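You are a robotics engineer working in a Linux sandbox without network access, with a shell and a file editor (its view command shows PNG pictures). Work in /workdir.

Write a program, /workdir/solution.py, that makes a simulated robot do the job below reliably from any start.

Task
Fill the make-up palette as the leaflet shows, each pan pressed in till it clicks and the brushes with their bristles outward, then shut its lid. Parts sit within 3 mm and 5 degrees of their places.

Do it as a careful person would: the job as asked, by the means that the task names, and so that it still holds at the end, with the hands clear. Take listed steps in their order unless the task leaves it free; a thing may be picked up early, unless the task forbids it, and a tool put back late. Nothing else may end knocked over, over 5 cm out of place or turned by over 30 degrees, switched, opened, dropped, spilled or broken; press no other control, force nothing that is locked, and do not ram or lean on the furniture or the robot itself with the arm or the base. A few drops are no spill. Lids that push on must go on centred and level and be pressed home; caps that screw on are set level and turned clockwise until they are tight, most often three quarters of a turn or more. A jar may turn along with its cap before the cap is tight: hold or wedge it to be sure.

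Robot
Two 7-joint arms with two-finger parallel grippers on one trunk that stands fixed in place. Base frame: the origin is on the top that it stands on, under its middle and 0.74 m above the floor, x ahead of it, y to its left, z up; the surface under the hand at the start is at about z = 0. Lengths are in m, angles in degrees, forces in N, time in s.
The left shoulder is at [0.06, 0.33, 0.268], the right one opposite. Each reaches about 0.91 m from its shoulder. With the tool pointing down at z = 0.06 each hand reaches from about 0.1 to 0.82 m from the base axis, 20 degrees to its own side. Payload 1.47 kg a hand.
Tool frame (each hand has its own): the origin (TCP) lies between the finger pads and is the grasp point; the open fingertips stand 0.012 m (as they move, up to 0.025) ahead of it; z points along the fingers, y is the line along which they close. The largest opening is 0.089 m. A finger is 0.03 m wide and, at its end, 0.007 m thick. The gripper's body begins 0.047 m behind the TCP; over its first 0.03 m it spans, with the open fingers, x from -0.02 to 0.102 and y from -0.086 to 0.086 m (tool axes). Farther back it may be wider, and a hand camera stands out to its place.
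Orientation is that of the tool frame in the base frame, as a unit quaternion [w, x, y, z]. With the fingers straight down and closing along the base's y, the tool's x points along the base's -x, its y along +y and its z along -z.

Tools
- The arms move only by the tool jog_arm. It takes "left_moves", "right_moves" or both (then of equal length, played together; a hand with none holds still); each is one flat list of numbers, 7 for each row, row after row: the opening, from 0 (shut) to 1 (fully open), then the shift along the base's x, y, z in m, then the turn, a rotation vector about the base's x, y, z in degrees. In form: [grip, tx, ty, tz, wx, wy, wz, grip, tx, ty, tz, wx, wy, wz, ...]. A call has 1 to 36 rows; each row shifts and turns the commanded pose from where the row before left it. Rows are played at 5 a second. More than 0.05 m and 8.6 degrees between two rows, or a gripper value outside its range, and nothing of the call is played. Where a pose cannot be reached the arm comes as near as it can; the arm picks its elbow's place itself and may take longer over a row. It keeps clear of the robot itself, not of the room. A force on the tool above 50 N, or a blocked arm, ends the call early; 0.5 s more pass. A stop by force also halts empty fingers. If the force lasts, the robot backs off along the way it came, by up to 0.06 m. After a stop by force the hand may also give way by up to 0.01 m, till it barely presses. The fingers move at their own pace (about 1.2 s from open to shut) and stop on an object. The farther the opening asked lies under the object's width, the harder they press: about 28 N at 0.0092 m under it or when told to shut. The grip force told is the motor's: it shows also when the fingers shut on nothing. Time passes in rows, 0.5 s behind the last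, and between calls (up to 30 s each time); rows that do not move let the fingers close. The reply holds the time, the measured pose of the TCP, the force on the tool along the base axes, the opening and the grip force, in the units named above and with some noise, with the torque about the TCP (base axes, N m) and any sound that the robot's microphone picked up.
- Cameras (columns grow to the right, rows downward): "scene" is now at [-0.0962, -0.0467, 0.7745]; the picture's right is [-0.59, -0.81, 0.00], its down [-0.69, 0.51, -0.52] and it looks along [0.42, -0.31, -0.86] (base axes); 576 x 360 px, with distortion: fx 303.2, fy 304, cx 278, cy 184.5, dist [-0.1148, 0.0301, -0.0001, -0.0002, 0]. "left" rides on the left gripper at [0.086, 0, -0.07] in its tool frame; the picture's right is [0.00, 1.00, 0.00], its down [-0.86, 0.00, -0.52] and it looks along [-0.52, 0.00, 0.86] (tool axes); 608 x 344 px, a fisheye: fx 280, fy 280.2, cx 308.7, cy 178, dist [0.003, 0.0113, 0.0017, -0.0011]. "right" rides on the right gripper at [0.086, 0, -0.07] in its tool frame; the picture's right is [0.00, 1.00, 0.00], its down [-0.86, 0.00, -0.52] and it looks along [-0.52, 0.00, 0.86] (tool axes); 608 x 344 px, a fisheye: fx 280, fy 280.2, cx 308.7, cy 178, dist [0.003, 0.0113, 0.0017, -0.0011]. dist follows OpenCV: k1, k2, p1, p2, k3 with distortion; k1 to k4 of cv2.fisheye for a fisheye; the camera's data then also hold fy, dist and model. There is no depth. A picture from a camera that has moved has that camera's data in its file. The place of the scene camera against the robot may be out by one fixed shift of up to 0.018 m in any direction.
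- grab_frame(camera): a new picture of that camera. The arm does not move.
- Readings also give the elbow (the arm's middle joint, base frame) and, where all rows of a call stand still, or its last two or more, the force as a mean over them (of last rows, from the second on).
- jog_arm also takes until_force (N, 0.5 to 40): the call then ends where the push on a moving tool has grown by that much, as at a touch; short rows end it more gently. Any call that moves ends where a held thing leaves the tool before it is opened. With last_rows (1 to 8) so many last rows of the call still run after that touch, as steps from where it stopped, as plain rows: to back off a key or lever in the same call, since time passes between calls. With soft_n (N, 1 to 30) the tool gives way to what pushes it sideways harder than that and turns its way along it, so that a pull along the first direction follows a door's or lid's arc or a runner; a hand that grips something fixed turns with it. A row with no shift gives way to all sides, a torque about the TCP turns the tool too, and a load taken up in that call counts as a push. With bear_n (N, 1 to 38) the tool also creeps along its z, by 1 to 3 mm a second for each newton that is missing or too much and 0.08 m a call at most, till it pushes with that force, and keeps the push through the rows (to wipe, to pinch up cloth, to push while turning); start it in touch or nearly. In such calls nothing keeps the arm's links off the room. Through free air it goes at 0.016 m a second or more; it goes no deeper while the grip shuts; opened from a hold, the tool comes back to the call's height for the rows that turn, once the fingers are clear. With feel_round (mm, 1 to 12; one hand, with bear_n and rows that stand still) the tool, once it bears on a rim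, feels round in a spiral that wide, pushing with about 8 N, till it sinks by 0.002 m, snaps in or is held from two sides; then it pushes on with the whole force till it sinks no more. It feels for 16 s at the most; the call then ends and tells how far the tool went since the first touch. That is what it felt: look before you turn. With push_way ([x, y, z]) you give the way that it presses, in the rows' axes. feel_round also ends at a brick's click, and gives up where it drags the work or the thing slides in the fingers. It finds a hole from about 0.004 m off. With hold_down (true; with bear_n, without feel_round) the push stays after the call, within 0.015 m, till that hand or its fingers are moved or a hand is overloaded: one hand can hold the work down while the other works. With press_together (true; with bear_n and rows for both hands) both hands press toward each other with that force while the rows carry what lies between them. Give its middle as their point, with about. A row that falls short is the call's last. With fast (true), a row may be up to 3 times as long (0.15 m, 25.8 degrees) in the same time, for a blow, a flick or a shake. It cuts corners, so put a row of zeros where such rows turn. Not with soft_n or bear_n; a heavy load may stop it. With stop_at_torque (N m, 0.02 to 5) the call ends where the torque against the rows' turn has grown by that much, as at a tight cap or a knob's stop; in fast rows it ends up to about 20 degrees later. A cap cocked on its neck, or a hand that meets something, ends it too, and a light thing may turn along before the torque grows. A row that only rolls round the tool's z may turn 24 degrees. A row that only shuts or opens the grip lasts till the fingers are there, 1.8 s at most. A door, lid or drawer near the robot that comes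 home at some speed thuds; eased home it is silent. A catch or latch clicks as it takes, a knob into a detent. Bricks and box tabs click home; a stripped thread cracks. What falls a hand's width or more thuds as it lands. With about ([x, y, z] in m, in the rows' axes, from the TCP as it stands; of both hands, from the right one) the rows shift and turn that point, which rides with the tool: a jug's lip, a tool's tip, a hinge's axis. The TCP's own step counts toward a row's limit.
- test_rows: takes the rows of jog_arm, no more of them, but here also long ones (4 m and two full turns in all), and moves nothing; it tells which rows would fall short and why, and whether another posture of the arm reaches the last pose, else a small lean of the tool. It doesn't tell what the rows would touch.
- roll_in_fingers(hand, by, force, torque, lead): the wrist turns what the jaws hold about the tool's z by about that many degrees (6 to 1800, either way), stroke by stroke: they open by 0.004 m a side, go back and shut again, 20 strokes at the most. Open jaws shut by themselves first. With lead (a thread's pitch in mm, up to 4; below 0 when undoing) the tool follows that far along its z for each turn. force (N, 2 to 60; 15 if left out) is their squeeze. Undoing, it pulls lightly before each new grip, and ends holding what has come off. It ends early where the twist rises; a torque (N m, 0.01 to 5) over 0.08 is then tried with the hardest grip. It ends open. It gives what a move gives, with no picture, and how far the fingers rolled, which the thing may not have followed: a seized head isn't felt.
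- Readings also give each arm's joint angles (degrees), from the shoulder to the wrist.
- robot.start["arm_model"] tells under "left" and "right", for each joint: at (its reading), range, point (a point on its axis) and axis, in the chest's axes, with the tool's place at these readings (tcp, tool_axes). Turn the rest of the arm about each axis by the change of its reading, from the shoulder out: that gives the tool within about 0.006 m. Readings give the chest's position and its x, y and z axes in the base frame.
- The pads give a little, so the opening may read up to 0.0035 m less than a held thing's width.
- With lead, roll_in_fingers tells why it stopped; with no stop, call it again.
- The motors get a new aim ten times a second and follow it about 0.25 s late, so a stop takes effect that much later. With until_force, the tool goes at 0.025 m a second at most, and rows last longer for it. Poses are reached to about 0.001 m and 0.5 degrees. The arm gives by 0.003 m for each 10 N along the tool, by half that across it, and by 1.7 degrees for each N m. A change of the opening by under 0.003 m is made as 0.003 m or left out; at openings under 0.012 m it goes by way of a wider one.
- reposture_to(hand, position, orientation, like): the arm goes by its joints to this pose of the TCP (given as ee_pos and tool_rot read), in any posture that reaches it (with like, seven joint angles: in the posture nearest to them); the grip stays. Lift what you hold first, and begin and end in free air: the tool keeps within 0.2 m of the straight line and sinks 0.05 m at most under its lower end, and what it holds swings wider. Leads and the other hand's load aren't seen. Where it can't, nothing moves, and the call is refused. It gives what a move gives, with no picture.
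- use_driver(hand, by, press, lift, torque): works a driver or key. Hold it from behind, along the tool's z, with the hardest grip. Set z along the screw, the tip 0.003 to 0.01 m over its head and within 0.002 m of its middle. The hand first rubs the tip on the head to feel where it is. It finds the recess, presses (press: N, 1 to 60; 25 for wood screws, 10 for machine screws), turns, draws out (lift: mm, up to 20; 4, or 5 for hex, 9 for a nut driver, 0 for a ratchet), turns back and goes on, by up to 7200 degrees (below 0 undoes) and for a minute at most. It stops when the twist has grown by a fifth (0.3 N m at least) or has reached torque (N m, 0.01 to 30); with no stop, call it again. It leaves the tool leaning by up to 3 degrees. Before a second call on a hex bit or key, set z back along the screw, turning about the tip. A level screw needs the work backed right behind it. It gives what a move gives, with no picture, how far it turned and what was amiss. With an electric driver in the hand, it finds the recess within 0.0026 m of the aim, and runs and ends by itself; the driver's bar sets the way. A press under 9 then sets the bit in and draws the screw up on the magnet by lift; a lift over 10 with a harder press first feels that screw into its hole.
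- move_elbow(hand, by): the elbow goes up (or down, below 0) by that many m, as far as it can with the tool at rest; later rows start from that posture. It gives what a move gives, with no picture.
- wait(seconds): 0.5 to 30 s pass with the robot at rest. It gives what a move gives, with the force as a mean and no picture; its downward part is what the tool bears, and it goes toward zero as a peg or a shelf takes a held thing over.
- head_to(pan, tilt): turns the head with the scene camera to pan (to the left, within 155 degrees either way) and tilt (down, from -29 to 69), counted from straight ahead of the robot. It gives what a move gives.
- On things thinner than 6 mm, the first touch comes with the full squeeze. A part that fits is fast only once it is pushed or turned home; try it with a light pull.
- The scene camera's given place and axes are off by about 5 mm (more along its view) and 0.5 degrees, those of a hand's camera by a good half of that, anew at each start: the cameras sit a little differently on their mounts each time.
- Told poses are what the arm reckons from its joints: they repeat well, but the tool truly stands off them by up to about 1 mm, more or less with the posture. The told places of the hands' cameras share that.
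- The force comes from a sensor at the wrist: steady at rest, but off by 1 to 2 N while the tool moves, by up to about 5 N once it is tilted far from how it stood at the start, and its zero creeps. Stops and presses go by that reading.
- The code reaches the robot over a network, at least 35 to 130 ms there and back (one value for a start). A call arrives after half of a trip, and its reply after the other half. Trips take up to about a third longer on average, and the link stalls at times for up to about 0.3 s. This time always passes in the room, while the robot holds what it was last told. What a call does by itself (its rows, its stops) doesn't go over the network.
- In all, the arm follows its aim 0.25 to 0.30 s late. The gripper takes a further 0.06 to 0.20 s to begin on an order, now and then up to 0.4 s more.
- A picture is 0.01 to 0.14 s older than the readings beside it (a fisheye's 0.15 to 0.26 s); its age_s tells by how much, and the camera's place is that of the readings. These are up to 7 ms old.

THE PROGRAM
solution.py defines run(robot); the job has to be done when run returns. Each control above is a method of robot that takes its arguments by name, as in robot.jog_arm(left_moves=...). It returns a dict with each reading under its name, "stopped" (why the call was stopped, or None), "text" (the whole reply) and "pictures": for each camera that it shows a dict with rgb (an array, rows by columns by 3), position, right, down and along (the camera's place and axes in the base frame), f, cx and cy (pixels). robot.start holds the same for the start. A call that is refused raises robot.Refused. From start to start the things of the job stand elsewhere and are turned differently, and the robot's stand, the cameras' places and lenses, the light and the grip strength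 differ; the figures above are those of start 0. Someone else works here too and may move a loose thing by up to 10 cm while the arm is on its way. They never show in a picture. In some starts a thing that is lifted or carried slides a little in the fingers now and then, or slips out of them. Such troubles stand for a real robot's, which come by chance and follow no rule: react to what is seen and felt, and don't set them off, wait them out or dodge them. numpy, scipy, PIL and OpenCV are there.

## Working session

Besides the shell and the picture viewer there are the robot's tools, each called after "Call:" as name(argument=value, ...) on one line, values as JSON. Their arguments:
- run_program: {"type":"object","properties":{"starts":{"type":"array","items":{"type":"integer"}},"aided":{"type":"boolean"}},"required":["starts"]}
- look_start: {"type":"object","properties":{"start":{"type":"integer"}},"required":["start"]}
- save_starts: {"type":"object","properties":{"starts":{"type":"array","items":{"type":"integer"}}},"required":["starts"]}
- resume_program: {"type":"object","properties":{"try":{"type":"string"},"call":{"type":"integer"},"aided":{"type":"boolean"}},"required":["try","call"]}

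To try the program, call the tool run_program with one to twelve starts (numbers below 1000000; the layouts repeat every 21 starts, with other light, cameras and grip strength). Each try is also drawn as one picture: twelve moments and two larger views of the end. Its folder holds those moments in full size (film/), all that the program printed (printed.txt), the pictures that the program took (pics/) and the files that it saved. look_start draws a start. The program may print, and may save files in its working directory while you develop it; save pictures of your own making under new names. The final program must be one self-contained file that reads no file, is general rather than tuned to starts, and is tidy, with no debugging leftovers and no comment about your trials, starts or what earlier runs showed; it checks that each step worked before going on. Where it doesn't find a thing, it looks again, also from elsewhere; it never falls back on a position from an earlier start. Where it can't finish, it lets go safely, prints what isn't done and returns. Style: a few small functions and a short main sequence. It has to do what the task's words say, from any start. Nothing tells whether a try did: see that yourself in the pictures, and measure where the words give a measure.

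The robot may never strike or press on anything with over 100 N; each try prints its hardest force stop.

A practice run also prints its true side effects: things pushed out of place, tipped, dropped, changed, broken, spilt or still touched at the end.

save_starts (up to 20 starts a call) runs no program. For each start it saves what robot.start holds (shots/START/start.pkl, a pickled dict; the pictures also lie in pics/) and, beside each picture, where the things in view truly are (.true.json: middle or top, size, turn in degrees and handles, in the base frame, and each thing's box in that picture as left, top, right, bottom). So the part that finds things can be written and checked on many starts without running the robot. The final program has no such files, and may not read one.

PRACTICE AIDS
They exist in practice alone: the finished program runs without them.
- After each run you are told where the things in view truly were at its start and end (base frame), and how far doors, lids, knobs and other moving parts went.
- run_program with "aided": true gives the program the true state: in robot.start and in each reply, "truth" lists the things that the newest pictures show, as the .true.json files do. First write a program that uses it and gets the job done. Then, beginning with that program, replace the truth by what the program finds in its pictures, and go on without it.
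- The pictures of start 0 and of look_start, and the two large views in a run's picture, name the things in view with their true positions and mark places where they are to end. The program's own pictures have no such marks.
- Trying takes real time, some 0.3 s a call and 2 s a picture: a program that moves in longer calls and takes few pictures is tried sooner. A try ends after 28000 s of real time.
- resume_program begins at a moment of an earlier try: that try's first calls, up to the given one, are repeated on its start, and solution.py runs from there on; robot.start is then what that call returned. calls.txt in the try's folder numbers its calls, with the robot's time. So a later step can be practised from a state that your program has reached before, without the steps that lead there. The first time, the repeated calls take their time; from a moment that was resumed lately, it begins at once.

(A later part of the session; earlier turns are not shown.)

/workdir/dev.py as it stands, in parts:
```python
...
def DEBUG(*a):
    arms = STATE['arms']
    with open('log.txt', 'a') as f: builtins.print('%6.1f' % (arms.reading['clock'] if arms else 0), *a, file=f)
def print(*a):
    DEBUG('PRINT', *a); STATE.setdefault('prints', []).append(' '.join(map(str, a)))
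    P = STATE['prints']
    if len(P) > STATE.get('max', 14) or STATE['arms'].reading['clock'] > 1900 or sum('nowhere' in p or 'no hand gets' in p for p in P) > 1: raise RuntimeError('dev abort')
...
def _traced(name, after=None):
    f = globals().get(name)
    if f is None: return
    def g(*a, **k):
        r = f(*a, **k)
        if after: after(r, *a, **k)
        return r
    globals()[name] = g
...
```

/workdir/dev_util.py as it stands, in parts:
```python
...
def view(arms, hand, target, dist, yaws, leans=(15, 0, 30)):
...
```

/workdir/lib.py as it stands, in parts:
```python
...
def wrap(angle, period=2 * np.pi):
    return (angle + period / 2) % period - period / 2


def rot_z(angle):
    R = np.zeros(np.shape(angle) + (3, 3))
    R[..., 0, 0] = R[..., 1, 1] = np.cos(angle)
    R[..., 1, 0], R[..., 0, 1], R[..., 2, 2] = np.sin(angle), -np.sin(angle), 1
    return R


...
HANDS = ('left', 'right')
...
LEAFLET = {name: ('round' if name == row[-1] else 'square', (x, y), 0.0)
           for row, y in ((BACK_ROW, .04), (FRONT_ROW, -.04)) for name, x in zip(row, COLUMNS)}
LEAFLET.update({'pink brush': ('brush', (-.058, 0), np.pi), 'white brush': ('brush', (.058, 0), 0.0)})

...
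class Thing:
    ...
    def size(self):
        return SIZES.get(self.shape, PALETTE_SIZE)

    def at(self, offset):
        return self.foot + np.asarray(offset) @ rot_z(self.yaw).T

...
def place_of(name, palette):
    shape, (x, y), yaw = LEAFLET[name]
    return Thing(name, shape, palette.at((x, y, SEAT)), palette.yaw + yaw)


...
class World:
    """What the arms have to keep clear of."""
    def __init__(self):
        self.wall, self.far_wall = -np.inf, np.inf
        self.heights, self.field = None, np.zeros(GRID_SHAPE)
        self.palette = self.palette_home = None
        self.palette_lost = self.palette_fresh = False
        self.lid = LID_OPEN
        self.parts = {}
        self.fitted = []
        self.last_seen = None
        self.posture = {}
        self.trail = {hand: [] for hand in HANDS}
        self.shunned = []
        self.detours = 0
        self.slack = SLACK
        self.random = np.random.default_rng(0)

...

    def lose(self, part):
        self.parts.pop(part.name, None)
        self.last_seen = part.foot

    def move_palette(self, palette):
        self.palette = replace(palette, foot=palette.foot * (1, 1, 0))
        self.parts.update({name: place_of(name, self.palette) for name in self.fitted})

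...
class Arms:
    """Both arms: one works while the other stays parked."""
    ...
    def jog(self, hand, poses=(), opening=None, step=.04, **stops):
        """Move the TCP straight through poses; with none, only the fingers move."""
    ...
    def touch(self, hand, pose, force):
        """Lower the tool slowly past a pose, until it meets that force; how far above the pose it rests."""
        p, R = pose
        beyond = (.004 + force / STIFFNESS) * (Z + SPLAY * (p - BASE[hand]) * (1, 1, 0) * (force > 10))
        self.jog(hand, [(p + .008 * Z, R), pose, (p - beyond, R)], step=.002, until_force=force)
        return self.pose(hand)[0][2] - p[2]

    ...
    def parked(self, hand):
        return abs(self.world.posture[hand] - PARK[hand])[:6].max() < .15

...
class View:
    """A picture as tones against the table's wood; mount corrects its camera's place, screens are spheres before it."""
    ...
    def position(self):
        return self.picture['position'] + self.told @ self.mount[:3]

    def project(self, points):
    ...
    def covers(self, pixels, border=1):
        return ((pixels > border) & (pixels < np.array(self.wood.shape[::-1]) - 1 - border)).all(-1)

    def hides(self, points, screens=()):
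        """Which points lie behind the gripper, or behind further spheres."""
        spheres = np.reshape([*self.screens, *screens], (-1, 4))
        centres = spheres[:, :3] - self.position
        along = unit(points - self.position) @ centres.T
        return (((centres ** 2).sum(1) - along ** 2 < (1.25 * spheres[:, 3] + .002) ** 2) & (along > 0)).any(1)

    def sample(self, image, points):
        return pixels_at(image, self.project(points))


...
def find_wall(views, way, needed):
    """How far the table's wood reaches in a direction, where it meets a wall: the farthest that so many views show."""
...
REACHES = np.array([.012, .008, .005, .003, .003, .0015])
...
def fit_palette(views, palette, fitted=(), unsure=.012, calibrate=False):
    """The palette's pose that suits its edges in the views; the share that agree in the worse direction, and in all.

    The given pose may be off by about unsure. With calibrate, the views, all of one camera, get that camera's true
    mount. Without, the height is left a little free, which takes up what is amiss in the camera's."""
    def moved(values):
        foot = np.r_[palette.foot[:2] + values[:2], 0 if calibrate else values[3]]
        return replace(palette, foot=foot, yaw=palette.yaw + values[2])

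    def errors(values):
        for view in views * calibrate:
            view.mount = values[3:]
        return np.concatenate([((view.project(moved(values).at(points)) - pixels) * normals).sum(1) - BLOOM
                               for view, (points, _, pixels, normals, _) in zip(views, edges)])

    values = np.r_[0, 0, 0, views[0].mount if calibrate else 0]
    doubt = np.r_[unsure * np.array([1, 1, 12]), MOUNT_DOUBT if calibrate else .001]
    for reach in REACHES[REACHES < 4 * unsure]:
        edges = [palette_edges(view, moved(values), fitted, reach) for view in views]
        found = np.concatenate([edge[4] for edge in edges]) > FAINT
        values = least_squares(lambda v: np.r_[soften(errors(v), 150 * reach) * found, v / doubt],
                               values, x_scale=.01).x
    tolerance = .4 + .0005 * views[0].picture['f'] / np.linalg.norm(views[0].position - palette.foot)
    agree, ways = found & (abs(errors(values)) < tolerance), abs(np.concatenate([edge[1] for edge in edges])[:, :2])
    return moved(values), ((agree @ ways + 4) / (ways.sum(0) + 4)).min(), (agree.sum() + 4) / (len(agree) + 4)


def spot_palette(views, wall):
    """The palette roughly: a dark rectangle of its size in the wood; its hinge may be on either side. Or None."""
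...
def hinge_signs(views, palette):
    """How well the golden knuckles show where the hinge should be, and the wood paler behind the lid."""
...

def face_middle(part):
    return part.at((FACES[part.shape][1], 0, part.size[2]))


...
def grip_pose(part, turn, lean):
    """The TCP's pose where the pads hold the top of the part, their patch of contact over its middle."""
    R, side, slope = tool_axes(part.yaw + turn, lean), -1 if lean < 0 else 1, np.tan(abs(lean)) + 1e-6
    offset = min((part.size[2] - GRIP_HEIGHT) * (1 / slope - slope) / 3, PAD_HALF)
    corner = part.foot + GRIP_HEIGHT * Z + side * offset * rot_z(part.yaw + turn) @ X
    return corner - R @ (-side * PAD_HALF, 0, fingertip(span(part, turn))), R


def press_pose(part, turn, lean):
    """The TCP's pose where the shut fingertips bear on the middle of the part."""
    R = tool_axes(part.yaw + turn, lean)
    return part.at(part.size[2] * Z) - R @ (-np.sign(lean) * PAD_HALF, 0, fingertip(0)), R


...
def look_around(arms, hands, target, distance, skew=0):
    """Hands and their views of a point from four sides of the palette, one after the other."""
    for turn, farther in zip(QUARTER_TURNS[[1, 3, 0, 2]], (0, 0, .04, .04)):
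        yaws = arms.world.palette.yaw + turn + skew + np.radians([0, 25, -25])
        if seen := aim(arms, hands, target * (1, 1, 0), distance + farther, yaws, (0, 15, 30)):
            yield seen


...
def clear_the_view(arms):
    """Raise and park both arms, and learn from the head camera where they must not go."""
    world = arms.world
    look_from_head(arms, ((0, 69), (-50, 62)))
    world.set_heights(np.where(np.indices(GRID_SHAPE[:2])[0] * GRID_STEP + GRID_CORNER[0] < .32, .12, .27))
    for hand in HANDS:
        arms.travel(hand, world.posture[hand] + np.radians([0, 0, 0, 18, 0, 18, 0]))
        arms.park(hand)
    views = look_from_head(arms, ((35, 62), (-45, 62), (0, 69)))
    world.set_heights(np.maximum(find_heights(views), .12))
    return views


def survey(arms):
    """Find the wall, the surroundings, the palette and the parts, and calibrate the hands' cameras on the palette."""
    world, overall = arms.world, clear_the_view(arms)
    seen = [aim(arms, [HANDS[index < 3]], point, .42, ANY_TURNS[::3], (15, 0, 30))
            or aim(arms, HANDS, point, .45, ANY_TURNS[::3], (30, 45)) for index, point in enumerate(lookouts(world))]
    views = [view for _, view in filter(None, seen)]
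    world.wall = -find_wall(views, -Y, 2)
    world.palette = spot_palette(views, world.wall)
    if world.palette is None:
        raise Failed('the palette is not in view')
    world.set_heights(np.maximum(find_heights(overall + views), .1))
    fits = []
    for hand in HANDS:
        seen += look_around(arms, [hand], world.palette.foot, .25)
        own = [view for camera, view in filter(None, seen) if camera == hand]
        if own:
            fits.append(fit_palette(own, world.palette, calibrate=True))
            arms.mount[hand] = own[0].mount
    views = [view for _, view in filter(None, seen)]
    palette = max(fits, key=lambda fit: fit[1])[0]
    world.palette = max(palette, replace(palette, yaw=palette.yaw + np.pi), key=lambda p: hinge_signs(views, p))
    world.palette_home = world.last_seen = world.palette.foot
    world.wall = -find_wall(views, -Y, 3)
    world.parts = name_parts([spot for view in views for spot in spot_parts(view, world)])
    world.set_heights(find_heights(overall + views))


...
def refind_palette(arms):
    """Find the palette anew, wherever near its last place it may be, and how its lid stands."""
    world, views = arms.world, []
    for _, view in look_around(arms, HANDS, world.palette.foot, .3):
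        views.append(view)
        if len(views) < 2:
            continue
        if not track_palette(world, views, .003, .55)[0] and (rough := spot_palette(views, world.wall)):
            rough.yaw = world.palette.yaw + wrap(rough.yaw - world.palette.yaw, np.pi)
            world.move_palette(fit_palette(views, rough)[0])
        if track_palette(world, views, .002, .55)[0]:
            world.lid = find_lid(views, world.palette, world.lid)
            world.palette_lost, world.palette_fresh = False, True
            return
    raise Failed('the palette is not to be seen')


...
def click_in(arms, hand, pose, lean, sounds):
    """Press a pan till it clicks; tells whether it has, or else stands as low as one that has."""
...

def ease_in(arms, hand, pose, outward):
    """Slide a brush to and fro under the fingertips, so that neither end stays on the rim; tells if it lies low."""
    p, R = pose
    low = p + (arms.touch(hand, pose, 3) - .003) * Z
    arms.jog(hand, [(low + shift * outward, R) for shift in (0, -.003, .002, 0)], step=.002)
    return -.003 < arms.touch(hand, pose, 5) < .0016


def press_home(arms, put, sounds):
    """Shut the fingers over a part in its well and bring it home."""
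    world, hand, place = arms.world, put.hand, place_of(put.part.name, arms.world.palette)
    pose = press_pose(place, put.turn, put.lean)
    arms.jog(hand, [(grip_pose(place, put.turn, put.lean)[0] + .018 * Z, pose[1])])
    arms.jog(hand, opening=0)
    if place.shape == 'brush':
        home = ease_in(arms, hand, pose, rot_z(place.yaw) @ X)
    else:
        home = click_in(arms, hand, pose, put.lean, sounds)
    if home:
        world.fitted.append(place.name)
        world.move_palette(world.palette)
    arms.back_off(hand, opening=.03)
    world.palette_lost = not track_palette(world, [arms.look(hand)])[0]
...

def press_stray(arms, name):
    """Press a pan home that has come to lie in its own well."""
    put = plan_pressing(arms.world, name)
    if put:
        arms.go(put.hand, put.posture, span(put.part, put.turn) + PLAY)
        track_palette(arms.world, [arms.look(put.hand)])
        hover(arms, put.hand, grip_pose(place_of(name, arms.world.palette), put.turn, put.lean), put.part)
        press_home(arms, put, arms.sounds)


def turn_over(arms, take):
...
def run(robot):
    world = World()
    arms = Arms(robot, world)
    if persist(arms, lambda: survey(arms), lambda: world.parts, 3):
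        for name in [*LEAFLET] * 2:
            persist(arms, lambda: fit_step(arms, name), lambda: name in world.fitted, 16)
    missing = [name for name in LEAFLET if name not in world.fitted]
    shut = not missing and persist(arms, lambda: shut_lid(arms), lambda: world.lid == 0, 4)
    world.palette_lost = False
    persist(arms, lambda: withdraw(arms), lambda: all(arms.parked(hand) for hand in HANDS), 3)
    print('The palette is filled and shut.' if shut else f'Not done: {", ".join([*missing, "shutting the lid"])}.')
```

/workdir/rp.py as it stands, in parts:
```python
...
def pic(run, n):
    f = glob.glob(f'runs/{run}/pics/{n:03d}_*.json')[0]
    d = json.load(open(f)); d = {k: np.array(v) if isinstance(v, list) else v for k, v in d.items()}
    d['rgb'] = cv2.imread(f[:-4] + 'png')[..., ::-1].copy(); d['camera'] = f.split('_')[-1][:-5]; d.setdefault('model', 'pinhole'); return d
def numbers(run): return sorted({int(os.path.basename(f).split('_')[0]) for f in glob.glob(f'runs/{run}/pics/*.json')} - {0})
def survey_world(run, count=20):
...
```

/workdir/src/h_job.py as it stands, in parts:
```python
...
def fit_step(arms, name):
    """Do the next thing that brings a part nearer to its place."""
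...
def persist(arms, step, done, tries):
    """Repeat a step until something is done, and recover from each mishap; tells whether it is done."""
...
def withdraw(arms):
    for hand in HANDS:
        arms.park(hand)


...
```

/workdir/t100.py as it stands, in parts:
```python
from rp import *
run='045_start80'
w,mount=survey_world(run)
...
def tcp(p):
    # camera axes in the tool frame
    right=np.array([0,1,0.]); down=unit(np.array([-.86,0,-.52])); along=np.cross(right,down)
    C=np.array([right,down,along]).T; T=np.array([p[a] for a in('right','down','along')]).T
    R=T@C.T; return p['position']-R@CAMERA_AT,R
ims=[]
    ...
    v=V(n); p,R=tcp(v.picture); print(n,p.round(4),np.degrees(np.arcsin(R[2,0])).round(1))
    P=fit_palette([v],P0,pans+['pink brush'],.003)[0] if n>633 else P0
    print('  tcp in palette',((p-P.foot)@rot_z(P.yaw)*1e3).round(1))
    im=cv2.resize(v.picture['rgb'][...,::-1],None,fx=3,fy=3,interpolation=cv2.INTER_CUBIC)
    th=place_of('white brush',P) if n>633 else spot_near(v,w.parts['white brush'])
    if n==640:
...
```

View /tmp/d.png

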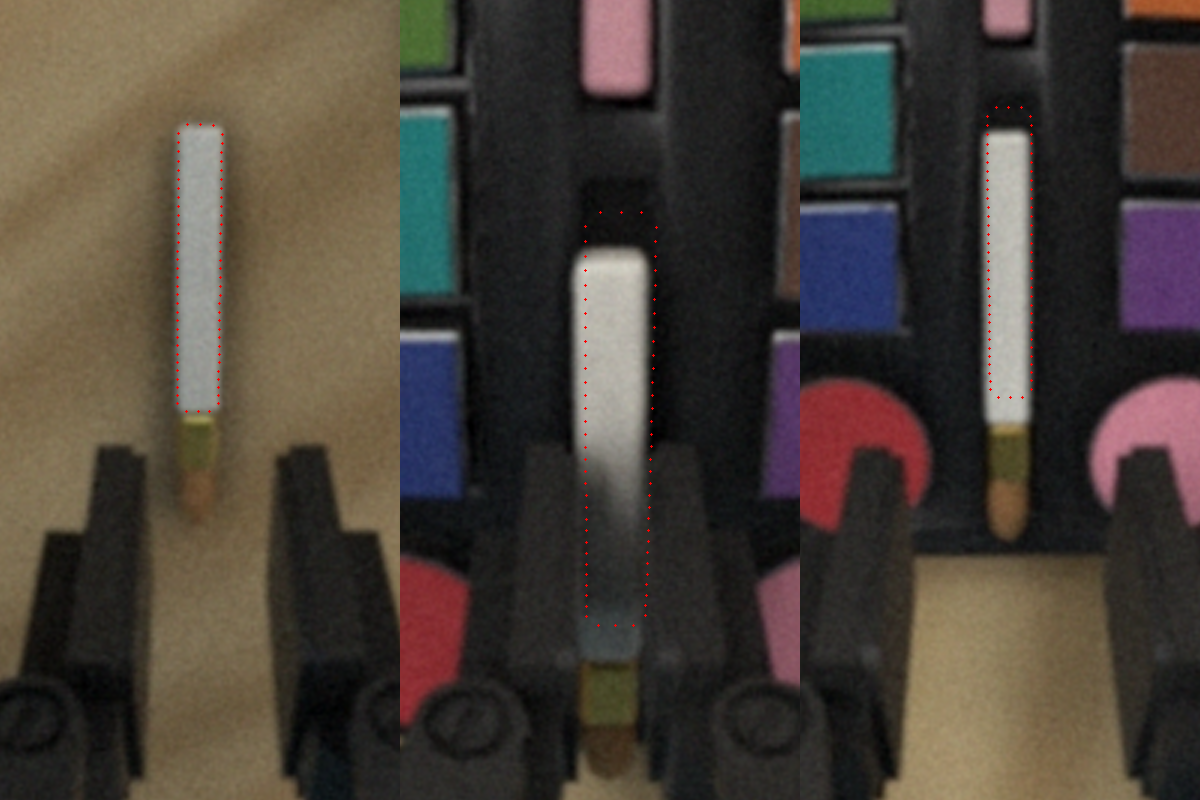

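```bash
cd /workdir; cat > t101.py <<'E'
from rp import *
run='045_start80'
w,mount=survey_world(run)
V=lambda n:(lambda p:View(p,mount[p['camera']]))(pic(run,n))
print(numbers(run)[:24])
for n in numbers(run)[5:22]:
    p=pic(run,n); hit=p['position']-p['along']*p['position'][2]/p['along'][2]; print(n,p['camera'],p['position'].round(2),hit.round(2))
P=w.palette
pans=[n for n in LEAFLET if 'brush' not in n]
for n,k in ((126,0),(129,0),(141,0),(150,0),(167,0),(172,0),(191,0),(194,0),(209,0),(216,0),(224,0),(232,0),(235,0),(256,0),(271,0),(277,0),(294,0),(298,0),(547,9),(570,10),(590,12),(607,12),(613,12),(625,12),(640,12),(651,12)):
    v=V(n); Q,worst,al=fit_palette([v],P,pans[:k],.005); Q,worst,al=fit_palette([v],Q,pans[:k],.001)
    print(n,v.picture['camera'],Q.foot.round(4),np.degrees(Q.yaw).round(1),round(worst,2),round(al,2))
    if worst>.5 and v.picture['camera']=='right': P=replace(Q,foot=Q.foot*(1,1,0))
E
python3 t101.py
```

```text
[3, 6, 17, 20, 23, 28, 32, 37, 46, 50, 54, 59, 65, 77, 82, 87, 92, 97, 105, 112, 121, 126, 129, 134]
28 right [ 0.14 -0.58  0.42] [ 0.02 -0.58  0.  ]
32 right [ 0.45 -0.61  0.42] [ 0.36 -0.53  0.  ]
37 right [ 0.24 -0.31  0.42] [ 0.33 -0.39  0.  ]
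46 left [ 0.13 -0.18  0.41] [ 0.14 -0.18  0.  ]
50 left [ 0.34 -0.05  0.39] [ 0.5  -0.22  0.  ]
54 left [0.07 0.07 0.42] [ 0.16 -0.01  0.  ]
59 left [0.25 0.15 0.41] [0.24 0.14 0.  ]
65 left [ 0.21 -0.42  0.29] [ 0.24 -0.35  0.  ]
77 right [ 0.3  -0.36  0.23] [ 0.17 -0.42  0.  ]
82 right [ 0.14 -0.43  0.23] [ 0.27 -0.37  0.  ]
87 right [ 0.26 -0.49  0.27] [ 0.19 -0.34  0.  ]
92 right [ 0.22 -0.37  0.29] [ 0.22 -0.45  0.  ]
97 right [ 0.05 -0.51  0.2 ] [ 0.05 -0.51  0.  ]
105 right [ 0.22 -0.3   0.16] [ 0.23 -0.3   0.  ]
112 right [ 0.22 -0.3   0.16] [ 0.23 -0.3   0.  ]
121 right [ 0.05 -0.51  0.21] [ 0.05 -0.51  0.  ]
126 right [ 0.12 -0.44  0.28] [ 0.28 -0.37  0.  ]
126 right [ 2.218e-01 -3.951e-01 -2.000e-04] 267.3 0.89 0.95
129 right [ 0.2208 -0.3922 -0.0024] 267.4 0.59 0.77
141 right [ 2.212e-01 -4.004e-01 -1.000e-04] 267.6 0.31 0.71
150 right [ 2.212e-01 -4.018e-01 -1.000e-04] 267.5 0.35 0.75
167 left [ 0.224  -0.3924  0.0031] 267.4 0.77 0.77
172 left [ 0.224  -0.3924  0.003 ] 267.4 0.8 0.8
191 right [ 2.195e-01 -3.888e-01  1.000e-04] 267.6 0.94 0.97
194 right [ 0.2199 -0.3889  0.    ] 267.5 0.75 0.87
209 left [ 2.182e-01 -3.967e-01  3.000e-04] 267.6 0.62 0.79
216 left [ 2.164e-01 -3.963e-01  3.000e-04] 268.2 0.38 0.69
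224 left [ 2.164e-01 -3.778e-01  1.000e-04] 268.1 0.52 0.76
232 right [ 0.2177 -0.3755 -0.0006] 268.0 0.48 0.73
235 right [ 2.180e-01 -3.756e-01 -1.000e-04] 268.1 0.45 0.7
256 right [ 0.217  -0.3734  0.0006] 267.9 0.54 0.73
271 left [ 0.2163 -0.3724  0.0007] 267.8 0.73 0.76
277 left [ 0.2162 -0.3725  0.0006] 267.8 0.71 0.74
294 right [ 0.218  -0.3682 -0.0005] 267.6 0.9 0.94
298 right [ 0.2164 -0.3703 -0.0026] 267.8 0.55 0.73
547 right [ 0.2119 -0.3651 -0.0018] 268.1 0.19 0.22
570 right [ 0.2122 -0.3639 -0.0006] 268.4 0.22 0.27
590 right [ 2.174e-01 -3.663e-01 -2.000e-04] 271.0 0.25 0.29
607 left [ 0.2144 -0.3675 -0.0014] 270.3 0.15 0.22
613 left [ 2.143e-01 -3.611e-01 -2.000e-04] 273.1 0.22 0.34
625 left [ 0.2126 -0.3666 -0.0017] 265.5 0.2 0.21
640 right [ 0.2134 -0.3734 -0.0016] 273.2 0.23 0.27
651 right [ 0.2142 -0.372  -0.0029] 273.9 0.21 0.22
```

```bash
cd /workdir; for r in runs/04[1245]_start*; do echo "$r: $(grep -c 'does not meet' $r/printed.txt) $(grep 'does not meet' $r/printed.txt | cut -d' ' -f1 | tr '\n' ' ')"; done
cat > t102.py <<'E'
from rp import *
import multiprocessing as mp
def one(d):
    run=os.path.basename(d)
    N=numbers(run)[5:24]; V=[]
    for n in N:
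        p=pic(run,n)
        if p['position'][2]<.215 and len(V)>8: break
        V.append(View(p))
    V=V[:15]
    wall=-find_wall(V[:7],-Y,2); P=spot_palette(V[:7],wall); out=[]; fits={}
    for h in HANDS:
        own=[v for v in V if v.picture['camera']==h]
        close=sum(v.position[2]<.345 for v in own)
        f=fit_palette(own,P,calibrate=True); fits[h]=(f,own[0].mount.copy(),own)
        out.append(f"{h[0]} close {close} {f[1]:.2f} mount {(own[0].mount*1e3).round(1)}")
    d=(fits['left'][0][0].foot-fits['right'][0][0].foot)*1e3
    return f"{run} d={d[:2].round(1)} "+' | '.join(out)
with mp.Pool(2) as p:
    for s in p.imap(one,sorted(glob.glob('runs/04[1245]_start*'))): print(s)
E
OMP_NUM_THREADS=1 timeout 500 python3 t102.py
```

```text
runs/041_start46: 0 
runs/041_start48: 0 
runs/041_start50: 0 
runs/041_start52: 0 
runs/041_start53: 0 
runs/041_start54: 0 
runs/042_start55: 0 
runs/042_start56: 0 
runs/042_start58: 0 
runs/042_start60: 0 
runs/042_start61: 0 
runs/042_start63: 0 
runs/044_start57: 0 
runs/044_start59: 1 copper 
runs/044_start68: 0 
runs/044_start72: 0 
runs/044_start83: 0 
runs/044_start85: 0 
runs/045_start101: 1 copper 
runs/045_start104: 1 gilt 
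runs/045_start106: 1 plum 
runs/045_start65: 0 
runs/045_start66: 0 
runs/045_start80: 3 champagne gilt cocoa 
041_start46 d=[ 0.  -0.5] l close 2 0.84 mount [ 0.6 -0.4 -3.7 -5.1 -0.6 -0.8] | r close 4 0.90 mount [-1.5 -0.8 -0.3 -3.2  3.1 -4.9]
041_start48 d=[-0.5  0.7] l close 4 0.85 mount [ 0.1  2.9 -1.6 -2.1 -6.4 -2.5] | r close 4 0.86 mount [ 0.6  0.  -2.1 -0.6 -0.8 -5.8]
041_start50 d=[0.6 0.7] l close 4 0.87 mount [ 1.5 -0.2 -2.9 -9.7 -3.5  2.3] | r close 4 0.84 mount [-0.   2.3  1.2 -3.7  3.5 -1.9]
041_start52 d=[ 0.2 -0.3] l close 4 0.87 mount [-0.8  2.8 -1.9  0.2  1.9 -1.3] | r close 4 0.84 mount [-1.  -1.   0.4 -0.3  6.8  4.9]
041_start53 d=[ 0.4 -0.1] l close 4 0.70 mount [-1.3  3.2 -4.4 -4.1 -0.9 -3.3] | r close 4 0.76 mount [ 1.9  1.5  2.3  1.8 -1.5  2.7]
041_start54 d=[-0.5  0.1] l close 4 0.86 mount [-1.1  1.9 -3.  -3.5 -0.4 -2.9] | r close 4 0.80 mount [ 0.5 -0.8  2.2  4.   4.8 -4.6]
042_start55 d=[ 0.1 -0.5] l close 4 0.79 mount [ 0.2  0.9 -7.1 -0.7  2.1 -5. ] | r close 4 0.78 mount [ 4.4  0.2 -3.8 -0.6  4.3 -8. ]
042_start56 d=[1.2 0.6] l close 4 0.87 mount [-0.7  0.3 -5.4 -2.1  0.9 -5.9] | r close 4 0.87 mount [-1.9  0.   4.  -0.5 -6.4 -3.2]
042_start58 d=[ 0.1 -0. ] l close 4 0.87 mount [ 0.6  1.7  0.7  2.1  4.2 -3.9] | r close 4 0.81 mount [-1.3  0.2 -2.2 -2.2 -0.6  0.7]
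042_start60 d=[-0.4 -0.1] l close 4 0.83 mount [ 1.9  4.6 -1.1  1.5 -5.1 -3. ] | r close 4 0.80 mount [-1.   1.7 -7.1  4.6  6.6 -2.3]
042_start61 d=[-0.   0.6] l close 4 0.76 mount [-1.5  2.6 -2.6 -3.2  3.8 -4.7] | r close 4 0.80 mount [ 0.3  1.6 -1.   5.6  1.6 -0.2]
042_start63 d=[ 0.8 -0.8] l close 4 0.89 mount [-1.8  1.6 -4.  -6.9  1.  -1.5] | r close 4 0.77 mount [ 1.3 -1.7 -4.7 -0.7  4.8 -6.2]
044_start57 d=[ 0.5 -1.7] l close 4 0.69 mount [-0.9  0.5 -2.7 -4.4 -1.3  2. ] | r close 4 0.73 mount [-0.2  0.3 -3.  -0.9  1.1 -2.2]
044_start59 d=[ 1.1 -0.6] l close 1 0.82 mount [-1.1  1.  -8.  -5.2 -1.5 -2.2] | r close 4 0.89 mount [ 0.1  1.9 -4.3 -1.8 -1.9  3. ]
044_start68 d=[-1.  -0.3] l close 1 0.88 mount [-0.2 -0.3 -3.5  0.2  5.7  3.8] | r close 4 0.85 mount [ 0.6 -1.6 -2.  -2.2 -0.2 -2.1]
044_start72 d=[0.4 0.1] l close 4 0.84 mount [ 2.8 -0.2 -0.7  2.  -2.6  1.7] | r close 4 0.77 mount [ 0.9  0.8 -3.9 -6.3  1.2  1.6]
044_start83 d=[-0.8 -0.1] l close 4 0.77 mount [ 1.9  3.6  0.8  1.7 -3.2  7.1] | r close 4 0.79 mount [-2.4 -1.9 -0.7 -7.7  1.2 -5.7]
044_start85 d=[ 0.3 -0.5] l close 4 0.78 mount [-0.5  1.1 -2.2  1.5 -2.1  1.5] | r close 4 0.81 mount [-2.1 -0.6 -4.1 -3.2  6.3  0.1]
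045_start101 d=[-0.9 -1.4] l close 1 0.87 mount [-0.6 -1.8 -1.5 -0.9 -0.6 -5. ] | r close 4 0.87 mount [ 2.7  5.6 -0.2 -0.1 -0.5 -3.9]
045_start104 d=[0.4 0.2] l close 4 0.90 mount [-2.   3.1 -5.  -2.6 -0.9 -1.8] | r close 4 0.88 mount [-0.   0.5  1.  -6.8  1.8 -5.1]
045_start106 d=[0.5 0.2] l close 4 0.83 mount [ 1.6  2.3 -1.4 -1.2 -1.  -3.6] | r close 4 0.81 mount [-0.4  0.6 -0.8  3.7  4.4  2.2]
045_start65 d=[-0.2 -0.7] l close 4 0.85 mount [ 1.4  1.8  0.   0.5  1.9 -1.5] | r close 4 0.83 mount [-2.7  0.7 -5.6 -1.1  3.  -2.8]
045_start66 d=[ 0.7 -0.1] l close 4 0.87 mount [ 1.3  0.1  1.4 -1.7  6.1  3.3] | r close 4 0.77 mount [-1.8  1.8 -0.1 -4.4  4.6 -8.3]
045_start80 d=[-2.3 -3.8] l close 1 0.86 mount [ 0.5  0.3 -1.7 -0.3 -2.5  4.2] | r close 4 0.86 mount [-2.  -1.6 -2.   2.6  2.5 -0.3]
```

```bash
cd /workdir; cat > t103.py <<'E'
from rp import *
import multiprocessing as mp
def brush_shift(view, place):
    shifts = np.arange(-.012, .014, .0004)
    ends = place.at(np.outer(shifts, X) + (-place.size[0] / 2, 0, place.size[2]))
    red = view.sample(view.rgb, ends)[:, 0]
    return shifts[np.gradient(red).argmax()], view.hides(ends).any() or not view.covers(view.project(ends)).all(), red
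def one(d):
    run=os.path.basename(d)
    N=numbers(run)[5:24]; V=[]
    for n in N:
        p=pic(run,n)
        if p['position'][2]<.215 and len(V)>8: break
        V.append(View(p))
    V=V[:15]
    wall=-find_wall(V[:7],-Y,2); P=spot_palette(V[:7],wall); mount={}
    owns={h:[v for v in V if v.picture['camera']==h] for h in HANDS}
    for h in HANDS:
        Q=fit_palette(owns[h],P,calibrate=True)[0]; mount[h]=owns[h][0].mount
    Q=max(Q, replace(Q, yaw=Q.yaw + np.pi), key=lambda p: hinge_signs(V, p))
    ns=numbers(run)[-4:]; out=[]
    W=[View(p:=pic(run,n),mount[p['camera']]) for n in ns]
    R=spot_palette(W,wall)
    if R is None: return run+' none'
    R.yaw=Q.yaw+wrap(R.yaw-Q.yaw,np.pi)
    for vs in (W[:2],W[2:]):
        P=fit_palette(vs,R)[0]; P,worst,_=fit_palette(vs,P,list(LEAFLET),.002); P=replace(P,foot=P.foot*(1,1,0))
        out.append(f'{worst:.2f} '+' '.join(name[0]+'['+' '.join('%5.1f%s'%(58+1e3*(b:=brush_shift(v,place_of(name,P)))[0],'h'*int(b[1])) for v in vs)+']' for name in ('pink brush','white brush')))
    return f"{run:14s} "+' | '.join(out)
with mp.Pool(2) as p:
    for s in p.imap(one,sorted(glob.glob('runs/04[1245]_start*'))+glob.glob('runs/037_start22')): print(s)
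E
OMP_NUM_THREADS=1 timeout 550 python3 t103.py
```

```text
041_start46    0.76 p[ 57.6  58.4] w[ 56.8  56.8] | 0.80 p[ 58.0  58.4] w[ 56.8  56.0]
041_start48    0.85 p[ 56.8  57.2] w[ 57.6  56.8] | 0.84 p[ 56.4  56.4] w[ 57.6  57.2]
041_start50    0.78 p[ 57.2  57.2] w[ 57.6  58.0] | 0.79 p[ 56.8  56.8] w[ 57.2  58.0]
041_start52    0.84 p[ 57.2  58.4] w[ 55.2  55.6] | 0.80 p[ 57.2  58.4] w[ 55.2  55.6]
041_start53    0.76 p[ 56.8  56.0] w[ 56.4  56.4] | 0.75 p[ 56.8  56.4] w[ 56.0  55.6]
041_start54    0.80 p[ 57.6  57.6] w[ 57.6  57.2] | 0.85 p[ 57.6  57.6] w[ 57.2  58.0]
042_start55    0.85 p[ 57.2  57.6] w[ 56.8  57.2] | 0.83 p[ 56.8  57.6] w[ 57.6  57.2]
042_start56    0.83 p[ 56.0  57.2] w[ 58.4  57.6] | 0.82 p[ 56.8  57.2] w[ 58.0  58.0]
042_start58    0.75 p[ 57.6  57.6] w[ 58.4  58.0] | 0.81 p[ 57.6  58.0] w[ 58.4  58.8]
042_start60    0.83 p[ 56.8  57.2] w[ 57.2  57.6] | 0.81 p[ 56.4  56.8] w[ 58.4  56.8]
042_start61    0.83 p[ 56.4  56.8] w[ 56.8  56.8] | 0.83 p[ 55.6  56.8] w[ 57.2  56.8]
042_start63    0.83 p[ 58.4  58.0] w[ 56.4  57.2] | 0.85 p[ 57.2  57.6] w[ 57.2  56.0]
044_start57    0.82 p[ 55.2  56.4] w[ 56.4  55.6] | 0.81 p[ 55.6  55.6] w[ 56.4  56.8]
044_start59 none
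044_start68    0.70 p[ 57.2  58.4] w[ 57.2  57.2] | 0.73 p[ 57.2  58.0] w[ 56.8  57.2]
044_start72    0.75 p[ 55.6  56.0] w[ 58.0  58.4] | 0.72 p[ 55.6  55.6] w[ 58.0  58.8]
044_start83    0.81 p[ 56.0  56.0] w[ 56.4  56.0] | 0.79 p[ 55.2  56.0] w[ 57.2  56.0]
044_start85    0.84 p[ 56.0  56.4] w[ 57.2  57.6] | 0.82 p[ 56.4  56.8] w[ 56.8  58.0]
045_start101   0.83 p[ 58.0  58.8] w[ 56.8  56.4] | 0.79 p[ 58.0  59.2] w[ 56.8  56.0]
045_start104   0.84 p[ 56.0  56.4] w[ 56.8  56.0] | 0.86 p[ 55.6  56.0] w[ 56.8  55.6]
045_start106   0.82 p[ 56.4  57.2] w[ 58.0  57.6] | 0.83 p[ 56.8  57.2] w[ 57.6  56.8]
045_start65    0.85 p[ 56.4  57.6] w[ 56.0  56.0] | 0.85 p[ 56.4  57.2] w[ 56.0  56.4]
045_start66    0.84 p[ 56.8  56.8] w[ 56.4  58.0] | 0.87 p[ 56.4  56.8] w[ 56.8  57.6]
045_start80    0.76 p[ 58.4  58.8] w[ 63.6  64.0] | 0.76 p[ 58.4  58.4] w[ 63.6  64.4]
037_start22 none
```

```bash
cd /workdir; cp -r src src_bak10; python3 - <<'E'
def sub(f,a,b):
    s=open(f).read(); assert s.count(a)==1,(f,a); open(f,'w').write(s.replace(a,b))
sub('src/c_world.py',"(-.058, 0), np.pi), 'white brush': ('brush', (.058, 0), 0.0)","(-.0575, 0), np.pi), 'white brush': ('brush', (.0575, 0), 0.0)")
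sub('src/c_world.py',"        self.fitted = []\n","        self.fitted = []\n        self.unchecked = set()\n")
sub('src/f_find.py',"REACHES[REACHES < 4 * unsure]","REACHES[(REACHES < 4 * unsure) | calibrate]")
sub('src/f_parts.py','''def face_middle(part):''','''def brush_shift(view, place):
    """How far toward its bristles a brush lies from its place, by where the dark groove gives way to its handle."""
    shifts = np.arange(-.012, .014, .0004)
    ends = place.at(np.outer(shifts, X) + place.size * (-.5, 0, 1))
    return shifts[np.gradient(view.sample(view.rgb, ends)[:, 0]).argmax()]


def face_middle(part):''')
h='src/h_job.py'
sub(h,'''    fits = []
    for hand in HANDS:
        seen += look_around(arms, [hand], world.palette.foot, .25)
        own = [view for camera, view in filter(None, seen) if camera == hand]
        if own:
            fits.append(fit_palette(own, world.palette, calibrate=True))
            arms.mount[hand] = own[0].mount
    views = [view for _, view in filter(None, seen)]
    palette = max(fits, key=lambda fit: fit[1])[0]
''','''    palette, views = calibrate(arms, [*filter(None, seen)])
''')
sub(h,'''def survey(arms):
    """Find the wall, the surroundings, the palette and the parts, and calibrate the hands' cameras on the palette."""
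''','''def calibrate(arms, seen):
    """Fit the hands' cameras to the palette, led by the one that gets more close views: the palette and all views."""
    palette = arms.world.palette
    close = {hand: [*look_around(arms, [hand], palette.foot, .25)] for hand in HANDS}
    seen = sum(close.values(), seen)
    for hand, unsure in zip(sorted(HANDS, key=lambda hand: -len(close[hand])), (.012, .0005)):
        if own := [view for camera, view in seen if camera == hand]:
            palette = fit_palette(own, palette, unsure=unsure, calibrate=True)[0]
            arms.mount[hand] = own[0].mount
    return palette, [view for _, view in seen]


def survey(arms):
    """Find the wall, the surroundings, the palette and the parts."""
''')
sub(h,'''    """Find the palette anew, wherever near its last place it may be, and how its lid stands."""''','''    """Find the palette anew, wherever near its last place it may be, and how its lid stands; gives the views."""''')
sub(h,'''world.palette_fresh = False, True
            return
''','''world.palette_fresh = False, True
            return views
''')
sub(h,'''def ease_in(arms, hand, pose, outward):
    """Slide a brush to and fro under the fingertips, so that neither end stays on the rim; tells if it lies low."""
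    p, R = pose
    low = p + (arms.touch(hand, pose, 3) - .003) * Z
    arms.jog(hand, [(low + shift * outward, R) for shift in (0, -.003, .002, 0)], step=.002)
    return -.003 < arms.touch(hand, pose, 5) < .0016


def press_home(arms, put, sounds):
    """Shut the fingers over a part in its well and bring it home."""
    world, hand, place = arms.world, put.hand, place_of(put.part.name, arms.world.palette)
    pose = press_pose(place, put.turn, put.lean)
    arms.jog(hand, [(grip_pose(place, put.turn, put.lean)[0] + .018 * Z, pose[1])])
    arms.jog(hand, opening=0)
    if place.shape == 'brush':
        home = ease_in(arms, hand, pose, rot_z(place.yaw) @ X)
    else:
        home = click_in(arms, hand, pose, put.lean, sounds)
    if home:
        world.fitted.append(place.name)
        world.move_palette(world.palette)
''','''def ease_in(arms, hand, pose, outward, astray):
    """Slide a brush from where it lies to and fro about its place, so that no end stays on the rim; is it low then?"""
    p, R = pose
    low = p + (arms.touch(hand, (p + astray * outward, R), 3) - .003) * Z
    arms.jog(hand, [(low + shift * outward, R) for shift in (astray, -.003, .002, 0)], step=.002)
    return -.003 < arms.touch(hand, pose, 5) < .0016


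def press_home(arms, put, sounds, astray=0):
    """Shut the fingers over a part in its well and bring it home; a brush may lie astray along its groove."""
    world, hand, place = arms.world, put.hand, place_of(put.part.name, arms.world.palette)
    pose = press_pose(place, put.turn, put.lean)
    arms.jog(hand, [(grip_pose(place, put.turn, put.lean)[0] + .018 * Z, pose[1])])
    arms.jog(hand, opening=0)
    if place.shape == 'brush':
        home = ease_in(arms, hand, pose, rot_z(place.yaw) @ X, astray)
    else:
        home = click_in(arms, hand, pose, put.lean, sounds)
    if home and place.name not in world.fitted:
        world.fitted.append(place.name)
        world.unchecked |= {place.name} if place.shape == 'brush' else set()
        world.move_palette(world.palette)
''')
sub(h,'''def press_stray(arms, name):
    """Press a pan home that has come to lie in its own well."""''','''def press_stray(arms, name, astray=0):
    """Bring a part home that has come to lie in its own well."""''')
sub(h,'''        press_home(arms, put, arms.sounds)

''','''        press_home(arms, put, arms.sounds, astray)


def check_brush(arms, name):
    """See whether a brush lies in its groove from end to end, and slide it there if it does not."""
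    views = refind_palette(arms)
    astray = np.median([brush_shift(view, place_of(name, arms.world.palette)) for view in views])
    if abs(astray) > .0025:
        return press_stray(arms, name, astray)
    arms.world.unchecked.remove(name)

''')
sub(h,'''    world = arms.world
    if name not in world.parts and in_own_well''','''    world = arms.world
    if name in world.unchecked:
        return check_brush(arms, name)
    if name not in world.parts and in_own_well''')
sub(h,"lambda: name in world.fitted, 16)","lambda: world.is_home(name), 16)")
sub(h,"if name not in world.fitted]","if not world.is_home(name)]")
sub('src/c_world.py','''    def lose(self, part):''','''    def is_home(self, name):
        return name in self.fitted and name not in self.unchecked

    def lose(self, part):''')
E
./build.sh; cat build.sh dev.py; awk 'length>120' lib.py; python3 unused.py; grep -n palette_fresh lib.py
```

```text
#!/bin/sh
cd /workdir; cat src/[a-z]_*.py > lib.py; cat lib.py dev.py "$@" > solution.py; python3 -c "import ast;ast.parse(open('solution.py').read())"


# ---- development wrapper: logs only
import pickle, time, traceback, builtins
STATE = {'arms': None, 'n': 0, 'truth': {}}
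def DEBUG(*a):
    arms = STATE['arms']
    with open('log.txt', 'a') as f: builtins.print('%6.1f' % (arms.reading['clock'] if arms else 0), *a, file=f)
def print(*a):
    DEBUG('PRINT', *a); STATE.setdefault('prints', []).append(' '.join(map(str, a)))
    P = STATE['prints']
    if len(P) > STATE.get('max', 14) or STATE['arms'].reading['clock'] > 1900 or sum('nowhere' in p or 'no hand gets' in p for p in P) > 1: raise RuntimeError('dev abort')
def _extra(r):
    return {k: v for k, v in r.items() if not k.startswith(('left_', 'right_', 'chest', 'head', 'text', 'truth', 'pictures', 'clock', 'right joints', 'left joints', 'arm_model')) and v is not None and 'so far' not in k}
def _deg(q): return np.round(np.degrees(q)).astype(int).tolist()
def _things(T):
    out = {}
    for t in T or []:
        n = t['name']
        if 'size' not in t: continue
        yaw = np.radians(t.get('yaw', 0)); foot = np.array([*t['centre'][:2], t['foot_top_z'][0]]); k = n.split()[0]
        if n == 'make-up palette': out['palette'] = Thing('palette', 'palette', foot, yaw)
        elif n.endswith('eye brush'): out[k + ' brush'] = Thing(k + ' brush', 'brush', foot, yaw)
        elif k in LEAFLET and n.endswith(' pan'): out[k] = Thing(k, LEAFLET[k][0], foot, yaw)
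    return out
def ERR(thing):
    t = STATE['truth'].get(thing.name)
    if t is None: return 'no truth'
    period = {'square': np.pi / 2, 'round': 1e-6}.get(thing.shape, 2 * np.pi)
    return 'err %s %.1f' % (np.round((thing.foot - t.foot) * 1e3, 1), np.degrees(wrap(thing.yaw - t.yaw, period)))
_init = Arms.__init__
def _new_init(self, robot, world):
    _init(self, _Robot(robot), world); STATE['arms'] = self
class _Robot:
    def __init__(self, robot): self.r = robot
    def __getattr__(self, name):
        f = getattr(self.r, name)
        if name in ('Refused', 'start'): return f
        def g(**k):
            try:
                r = f(**k)
                if name == 'grab_frame': STATE['frame'] = r
                return r
            except self.r.Refused as e:
                STATE['refusal'] = str(e); DEBUG('REFUSED', name, str(e)[:300]); raise
        return g
Arms.__init__ = _new_init
_look0 = Arms.look
def _look(self, camera):
    v = _look0(self, camera); r = STATE['frame']; STATE['n'] += 1
    STATE['truth'] = _things(r.get('truth')); STATE.setdefault('all', {}).update(STATE['truth'])
    who = traceback.extract_stack(limit=2)[0].name
    w = self.world
    pickle.dump((v.picture, {k: x for k, x in self.reading.items() if k not in ('pictures', 'truth', 'arm_model')}, r.get('truth'),
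                 dict(mount=self.mount[camera], wall=w.wall, lid=w.lid, fitted=list(w.fitted), palette=w.palette and (w.palette.foot, w.palette.yaw),
                      screens=v.screens, parts={n: (t.foot, t.yaw) for n, t in w.parts.items()})), open('p%03d_%s_%s.pkl' % (STATE['n'], who, camera), 'wb'))
    DEBUG('look', STATE['n'], who, camera)
    return v
Arms.look = _look
_hop = Arms.hop
def _new_hop(self, hand, q):
    t0 = self.reading['clock']; res = 'exc'; pose = tool_pose(hand, q)
    try:
        res = _hop(self, hand, q); return res
    except Failed as e:
        res = str(e); raise
    finally:
        q1 = self.world.posture[hand]
        if abs(q1 - q).max() > .2: DEBUG('  strayed to', _deg(q1), STATE.pop('refusal', ''))
        DEBUG('  hop', hand, _deg(q), np.round(pose[0], 3), 'dev', int(abs(np.degrees(q1 - q)).max()), 'T %.1f' % (self.reading['clock'] - t0), res, 'w', self.width(hand), _extra(self.reading) or '')
Arms.hop = _new_hop
_jog = Arms.jog
def _new_jog(self, hand, poses=(), opening=None, *a, **k):
    r = _jog(self, hand, poses, opening, *a, **k)
    DEBUG('  jog', hand, len(poses), opening and round(opening, 4), k, 'p', r[hand + '_ee_pos'], 'off', np.round((self.pose(hand)[0] - poses[-1][0]) * 1e3, 1) if len(poses) else '', 'F', r[hand + '_force'], 'w', r[hand + '_width'], _extra(r) or '')
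    return r
Arms.jog = _new_jog
def _traced(name, after=None):
    f = globals().get(name)
    if f is None: return
    def g(*a, **k):
        r = f(*a, **k)
        if after: after(r, *a, **k)
        return r
    globals()[name] = g
def _after_survey(r, arms):
    w = arms.world; STATE['truth'] = STATE.get('all', {})
    DEBUG('survey wall', round(w.wall, 3), 'palette', ERR(w.palette), 'parts', len(w.parts), {n: ERR(p) for n, p in w.parts.items()}, 'mount', {h: np.round(m, 4).tolist() for h, m in arms.mount.items()})
    pickle.dump((w.heights, w.wall), open('heights.pkl', 'wb'))
_traced('survey', _after_survey)
_traced('sight', lambda r, *a, **k: DEBUG('sight', r.name, np.round(r.foot, 4), ERR(r)))
_traced('fit_palette', lambda r, *a, **k: DEBUG('palette', np.round(r[0].foot, 4), round(np.degrees(r[0].yaw), 2), ERR(r[0]), 'all %.2f' % r[2], 'share %.2f' % r[1]))
_traced('locate', lambda r, *a, **k: r and DEBUG('stray', np.round(r.foot, 4), ERR(r), [t for t in STATE['frame'].get('truth') or [] if t['name'].startswith(r.name.split()[0] + ' ')][:1]))
_traced('find_lid', lambda r, *a, **k: DEBUG('lid is', round(np.degrees(r)), [t.get('now') for t in STATE['frame'].get('truth') or [] if t['name'].endswith('lid')]))
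_touch = Arms.touch
def _new_touch(self, hand, pose, force):
    s0 = self.sounds; h = _touch(self, hand, pose, force); who = traceback.extract_stack(limit=2)[0].name
    if who == 'lower_in': DEBUG('touch', round(h * 1e3, 1))
    elif who in ('click_in', 'ease_in'): DEBUG('press', round(h * 1e3, 1), self.sounds - s0)
    else: DEBUG('feel', who, round(h * 1e3, 1))
    return h
Arms.touch = _new_touch
def _before(name, what):
    f = globals()[name]
    def g(*a, **k):
        what(*a, **k); return f(*a, **k)
    globals()[name] = g
_before('insert', lambda arms, plan: DEBUG('plan', plan.take.part.name, plan.take.hand, round(np.degrees(plan.take.lean)), round(np.degrees(plan.put.turn)), round(plan.cost, 1)))
_before('make_way', lambda arms, part: DEBUG('plan', part.name, 'None'))
_before('turn_over', lambda arms, take: DEBUG('plan', take.part.name, 'note turn', take.hand, round(take.cost, 1)))
_before('move_aside', lambda arms, plan: DEBUG('note aside', plan.take.part.name, plan.take.hand, round(np.degrees(plan.take.lean)), round(plan.cost, 1), plan.put.part.foot.round(2)))
_before('drag', lambda arms, plan: DEBUG('note drag', plan[3].name, plan[0], plan[4].round(3)))
_before('turn_lid', lambda arms, end: DEBUG('lid to', round(np.degrees(end))))
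_traced('shut_lid', lambda r, arms: DEBUG('shut ok'))
_traced('search', lambda part, arms, name: DEBUG('note found', name, part.shape, 'stray' * int(part.stray), 'flipped' * int(part.flipped), ERR(part)))
_clear = World.clearance
def _clearance(self, hand, Q, *a, **k):
    if len(Q) > 350: DEBUG('note big', len(Q), traceback.extract_stack(limit=3)[0].name)
    return _clear(self, hand, Q, *a, **k)
World.clearance = _clearance
_run = run
def run(robot):
    t0 = time.time()
    try:
        _run(robot)
    except Exception:
        DEBUG(traceback.format_exc()); builtins.print(traceback.format_exc()[-300:])
    P = STATE.get('prints', ['']); builtins.print(len(P) - 1, 'mishaps;', P[-1][:200])
    import resource
    builtins.print('real', round(time.time() - t0), 'cpu', round(time.process_time()), 'MB', resource.getrusage(0).ru_maxrss // 1024, 'clock', STATE['arms'].reading['clock'], 'pics', STATE['n'])
280:        self.palette_lost = self.palette_fresh = False
1500:            world.palette_lost, world.palette_fresh = False, True
1597:        if not any(track_palette(world, [arms.look(hand)])) and not world.palette_fresh:
1607:            world.palette_fresh = False
1739:    if not world.palette_fresh:
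```

```bash
cd /workdir; python3 - <<'E'
def sub(f,a,b):
    s=open(f).read(); assert s.count(a)==1,(f,a); open(f,'w').write(s.replace(a,b))
h='src/h_job.py'
sub(h,'''    views = refind_palette(arms)
    astray = np.median([brush_shift(view, place_of(name, arms.world.palette)) for view in views])
    if abs(astray) > .0025:
        return press_stray(arms, name, astray)
    arms.world.unchecked.remove(name)
''','''    world, views = arms.world, refind_palette(arms)
    astray = np.median([brush_shift(view, world.parts[name]) for view in views])
    world.unchecked.remove(name)
    if abs(astray) > .0025:
        world.fitted.remove(name)
        world.lose(world.parts[name])
        press_stray(arms, name, astray)
''')
sub(h,'''    if home and place.name not in world.fitted:
        world.fitted.append(place.name)
        world.unchecked |= {place.name} if place.shape == 'brush' else set()
''','''    if home:
        world.fitted.append(place.name)
        if place.shape == 'brush':
            world.unchecked.add(place.name)
''')
E
cat > test_brush.py <<'E'

_traced('brush_shift', lambda r, view, place: DEBUG('note shift', place.name, round(r * 1e3, 1)))
_held_pose = held_pose
OFF = {'pink brush': -.0065, 'white brush': .0075}
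def held_pose(arms, there, grip):
    if there.foot[2] > .004:
        there = replace(there, foot=there.at((OFF.get(there.name, 0), 0, 0)))
    return _held_pose(arms, there, grip)
_insert = insert
def insert(arms, plan):
    try: _insert(arms, plan)
    finally: OFF.pop(plan.put.part.name, None)
def _run(robot):
    world = World()
    arms = Arms(robot, world)
    if persist(arms, lambda: survey(arms), lambda: world.parts, 3):
        for name in ('white brush', 'pink brush', 'champagne'):
            persist(arms, lambda: fit_step(arms, name), lambda: world.is_home(name), 16)
    persist(arms, lambda: withdraw(arms), lambda: all(arms.parked(hand) for hand in HANDS), 3)
    print('end', world.fitted)
E
./build.sh test_brush.py
```

```text
(no output)
```

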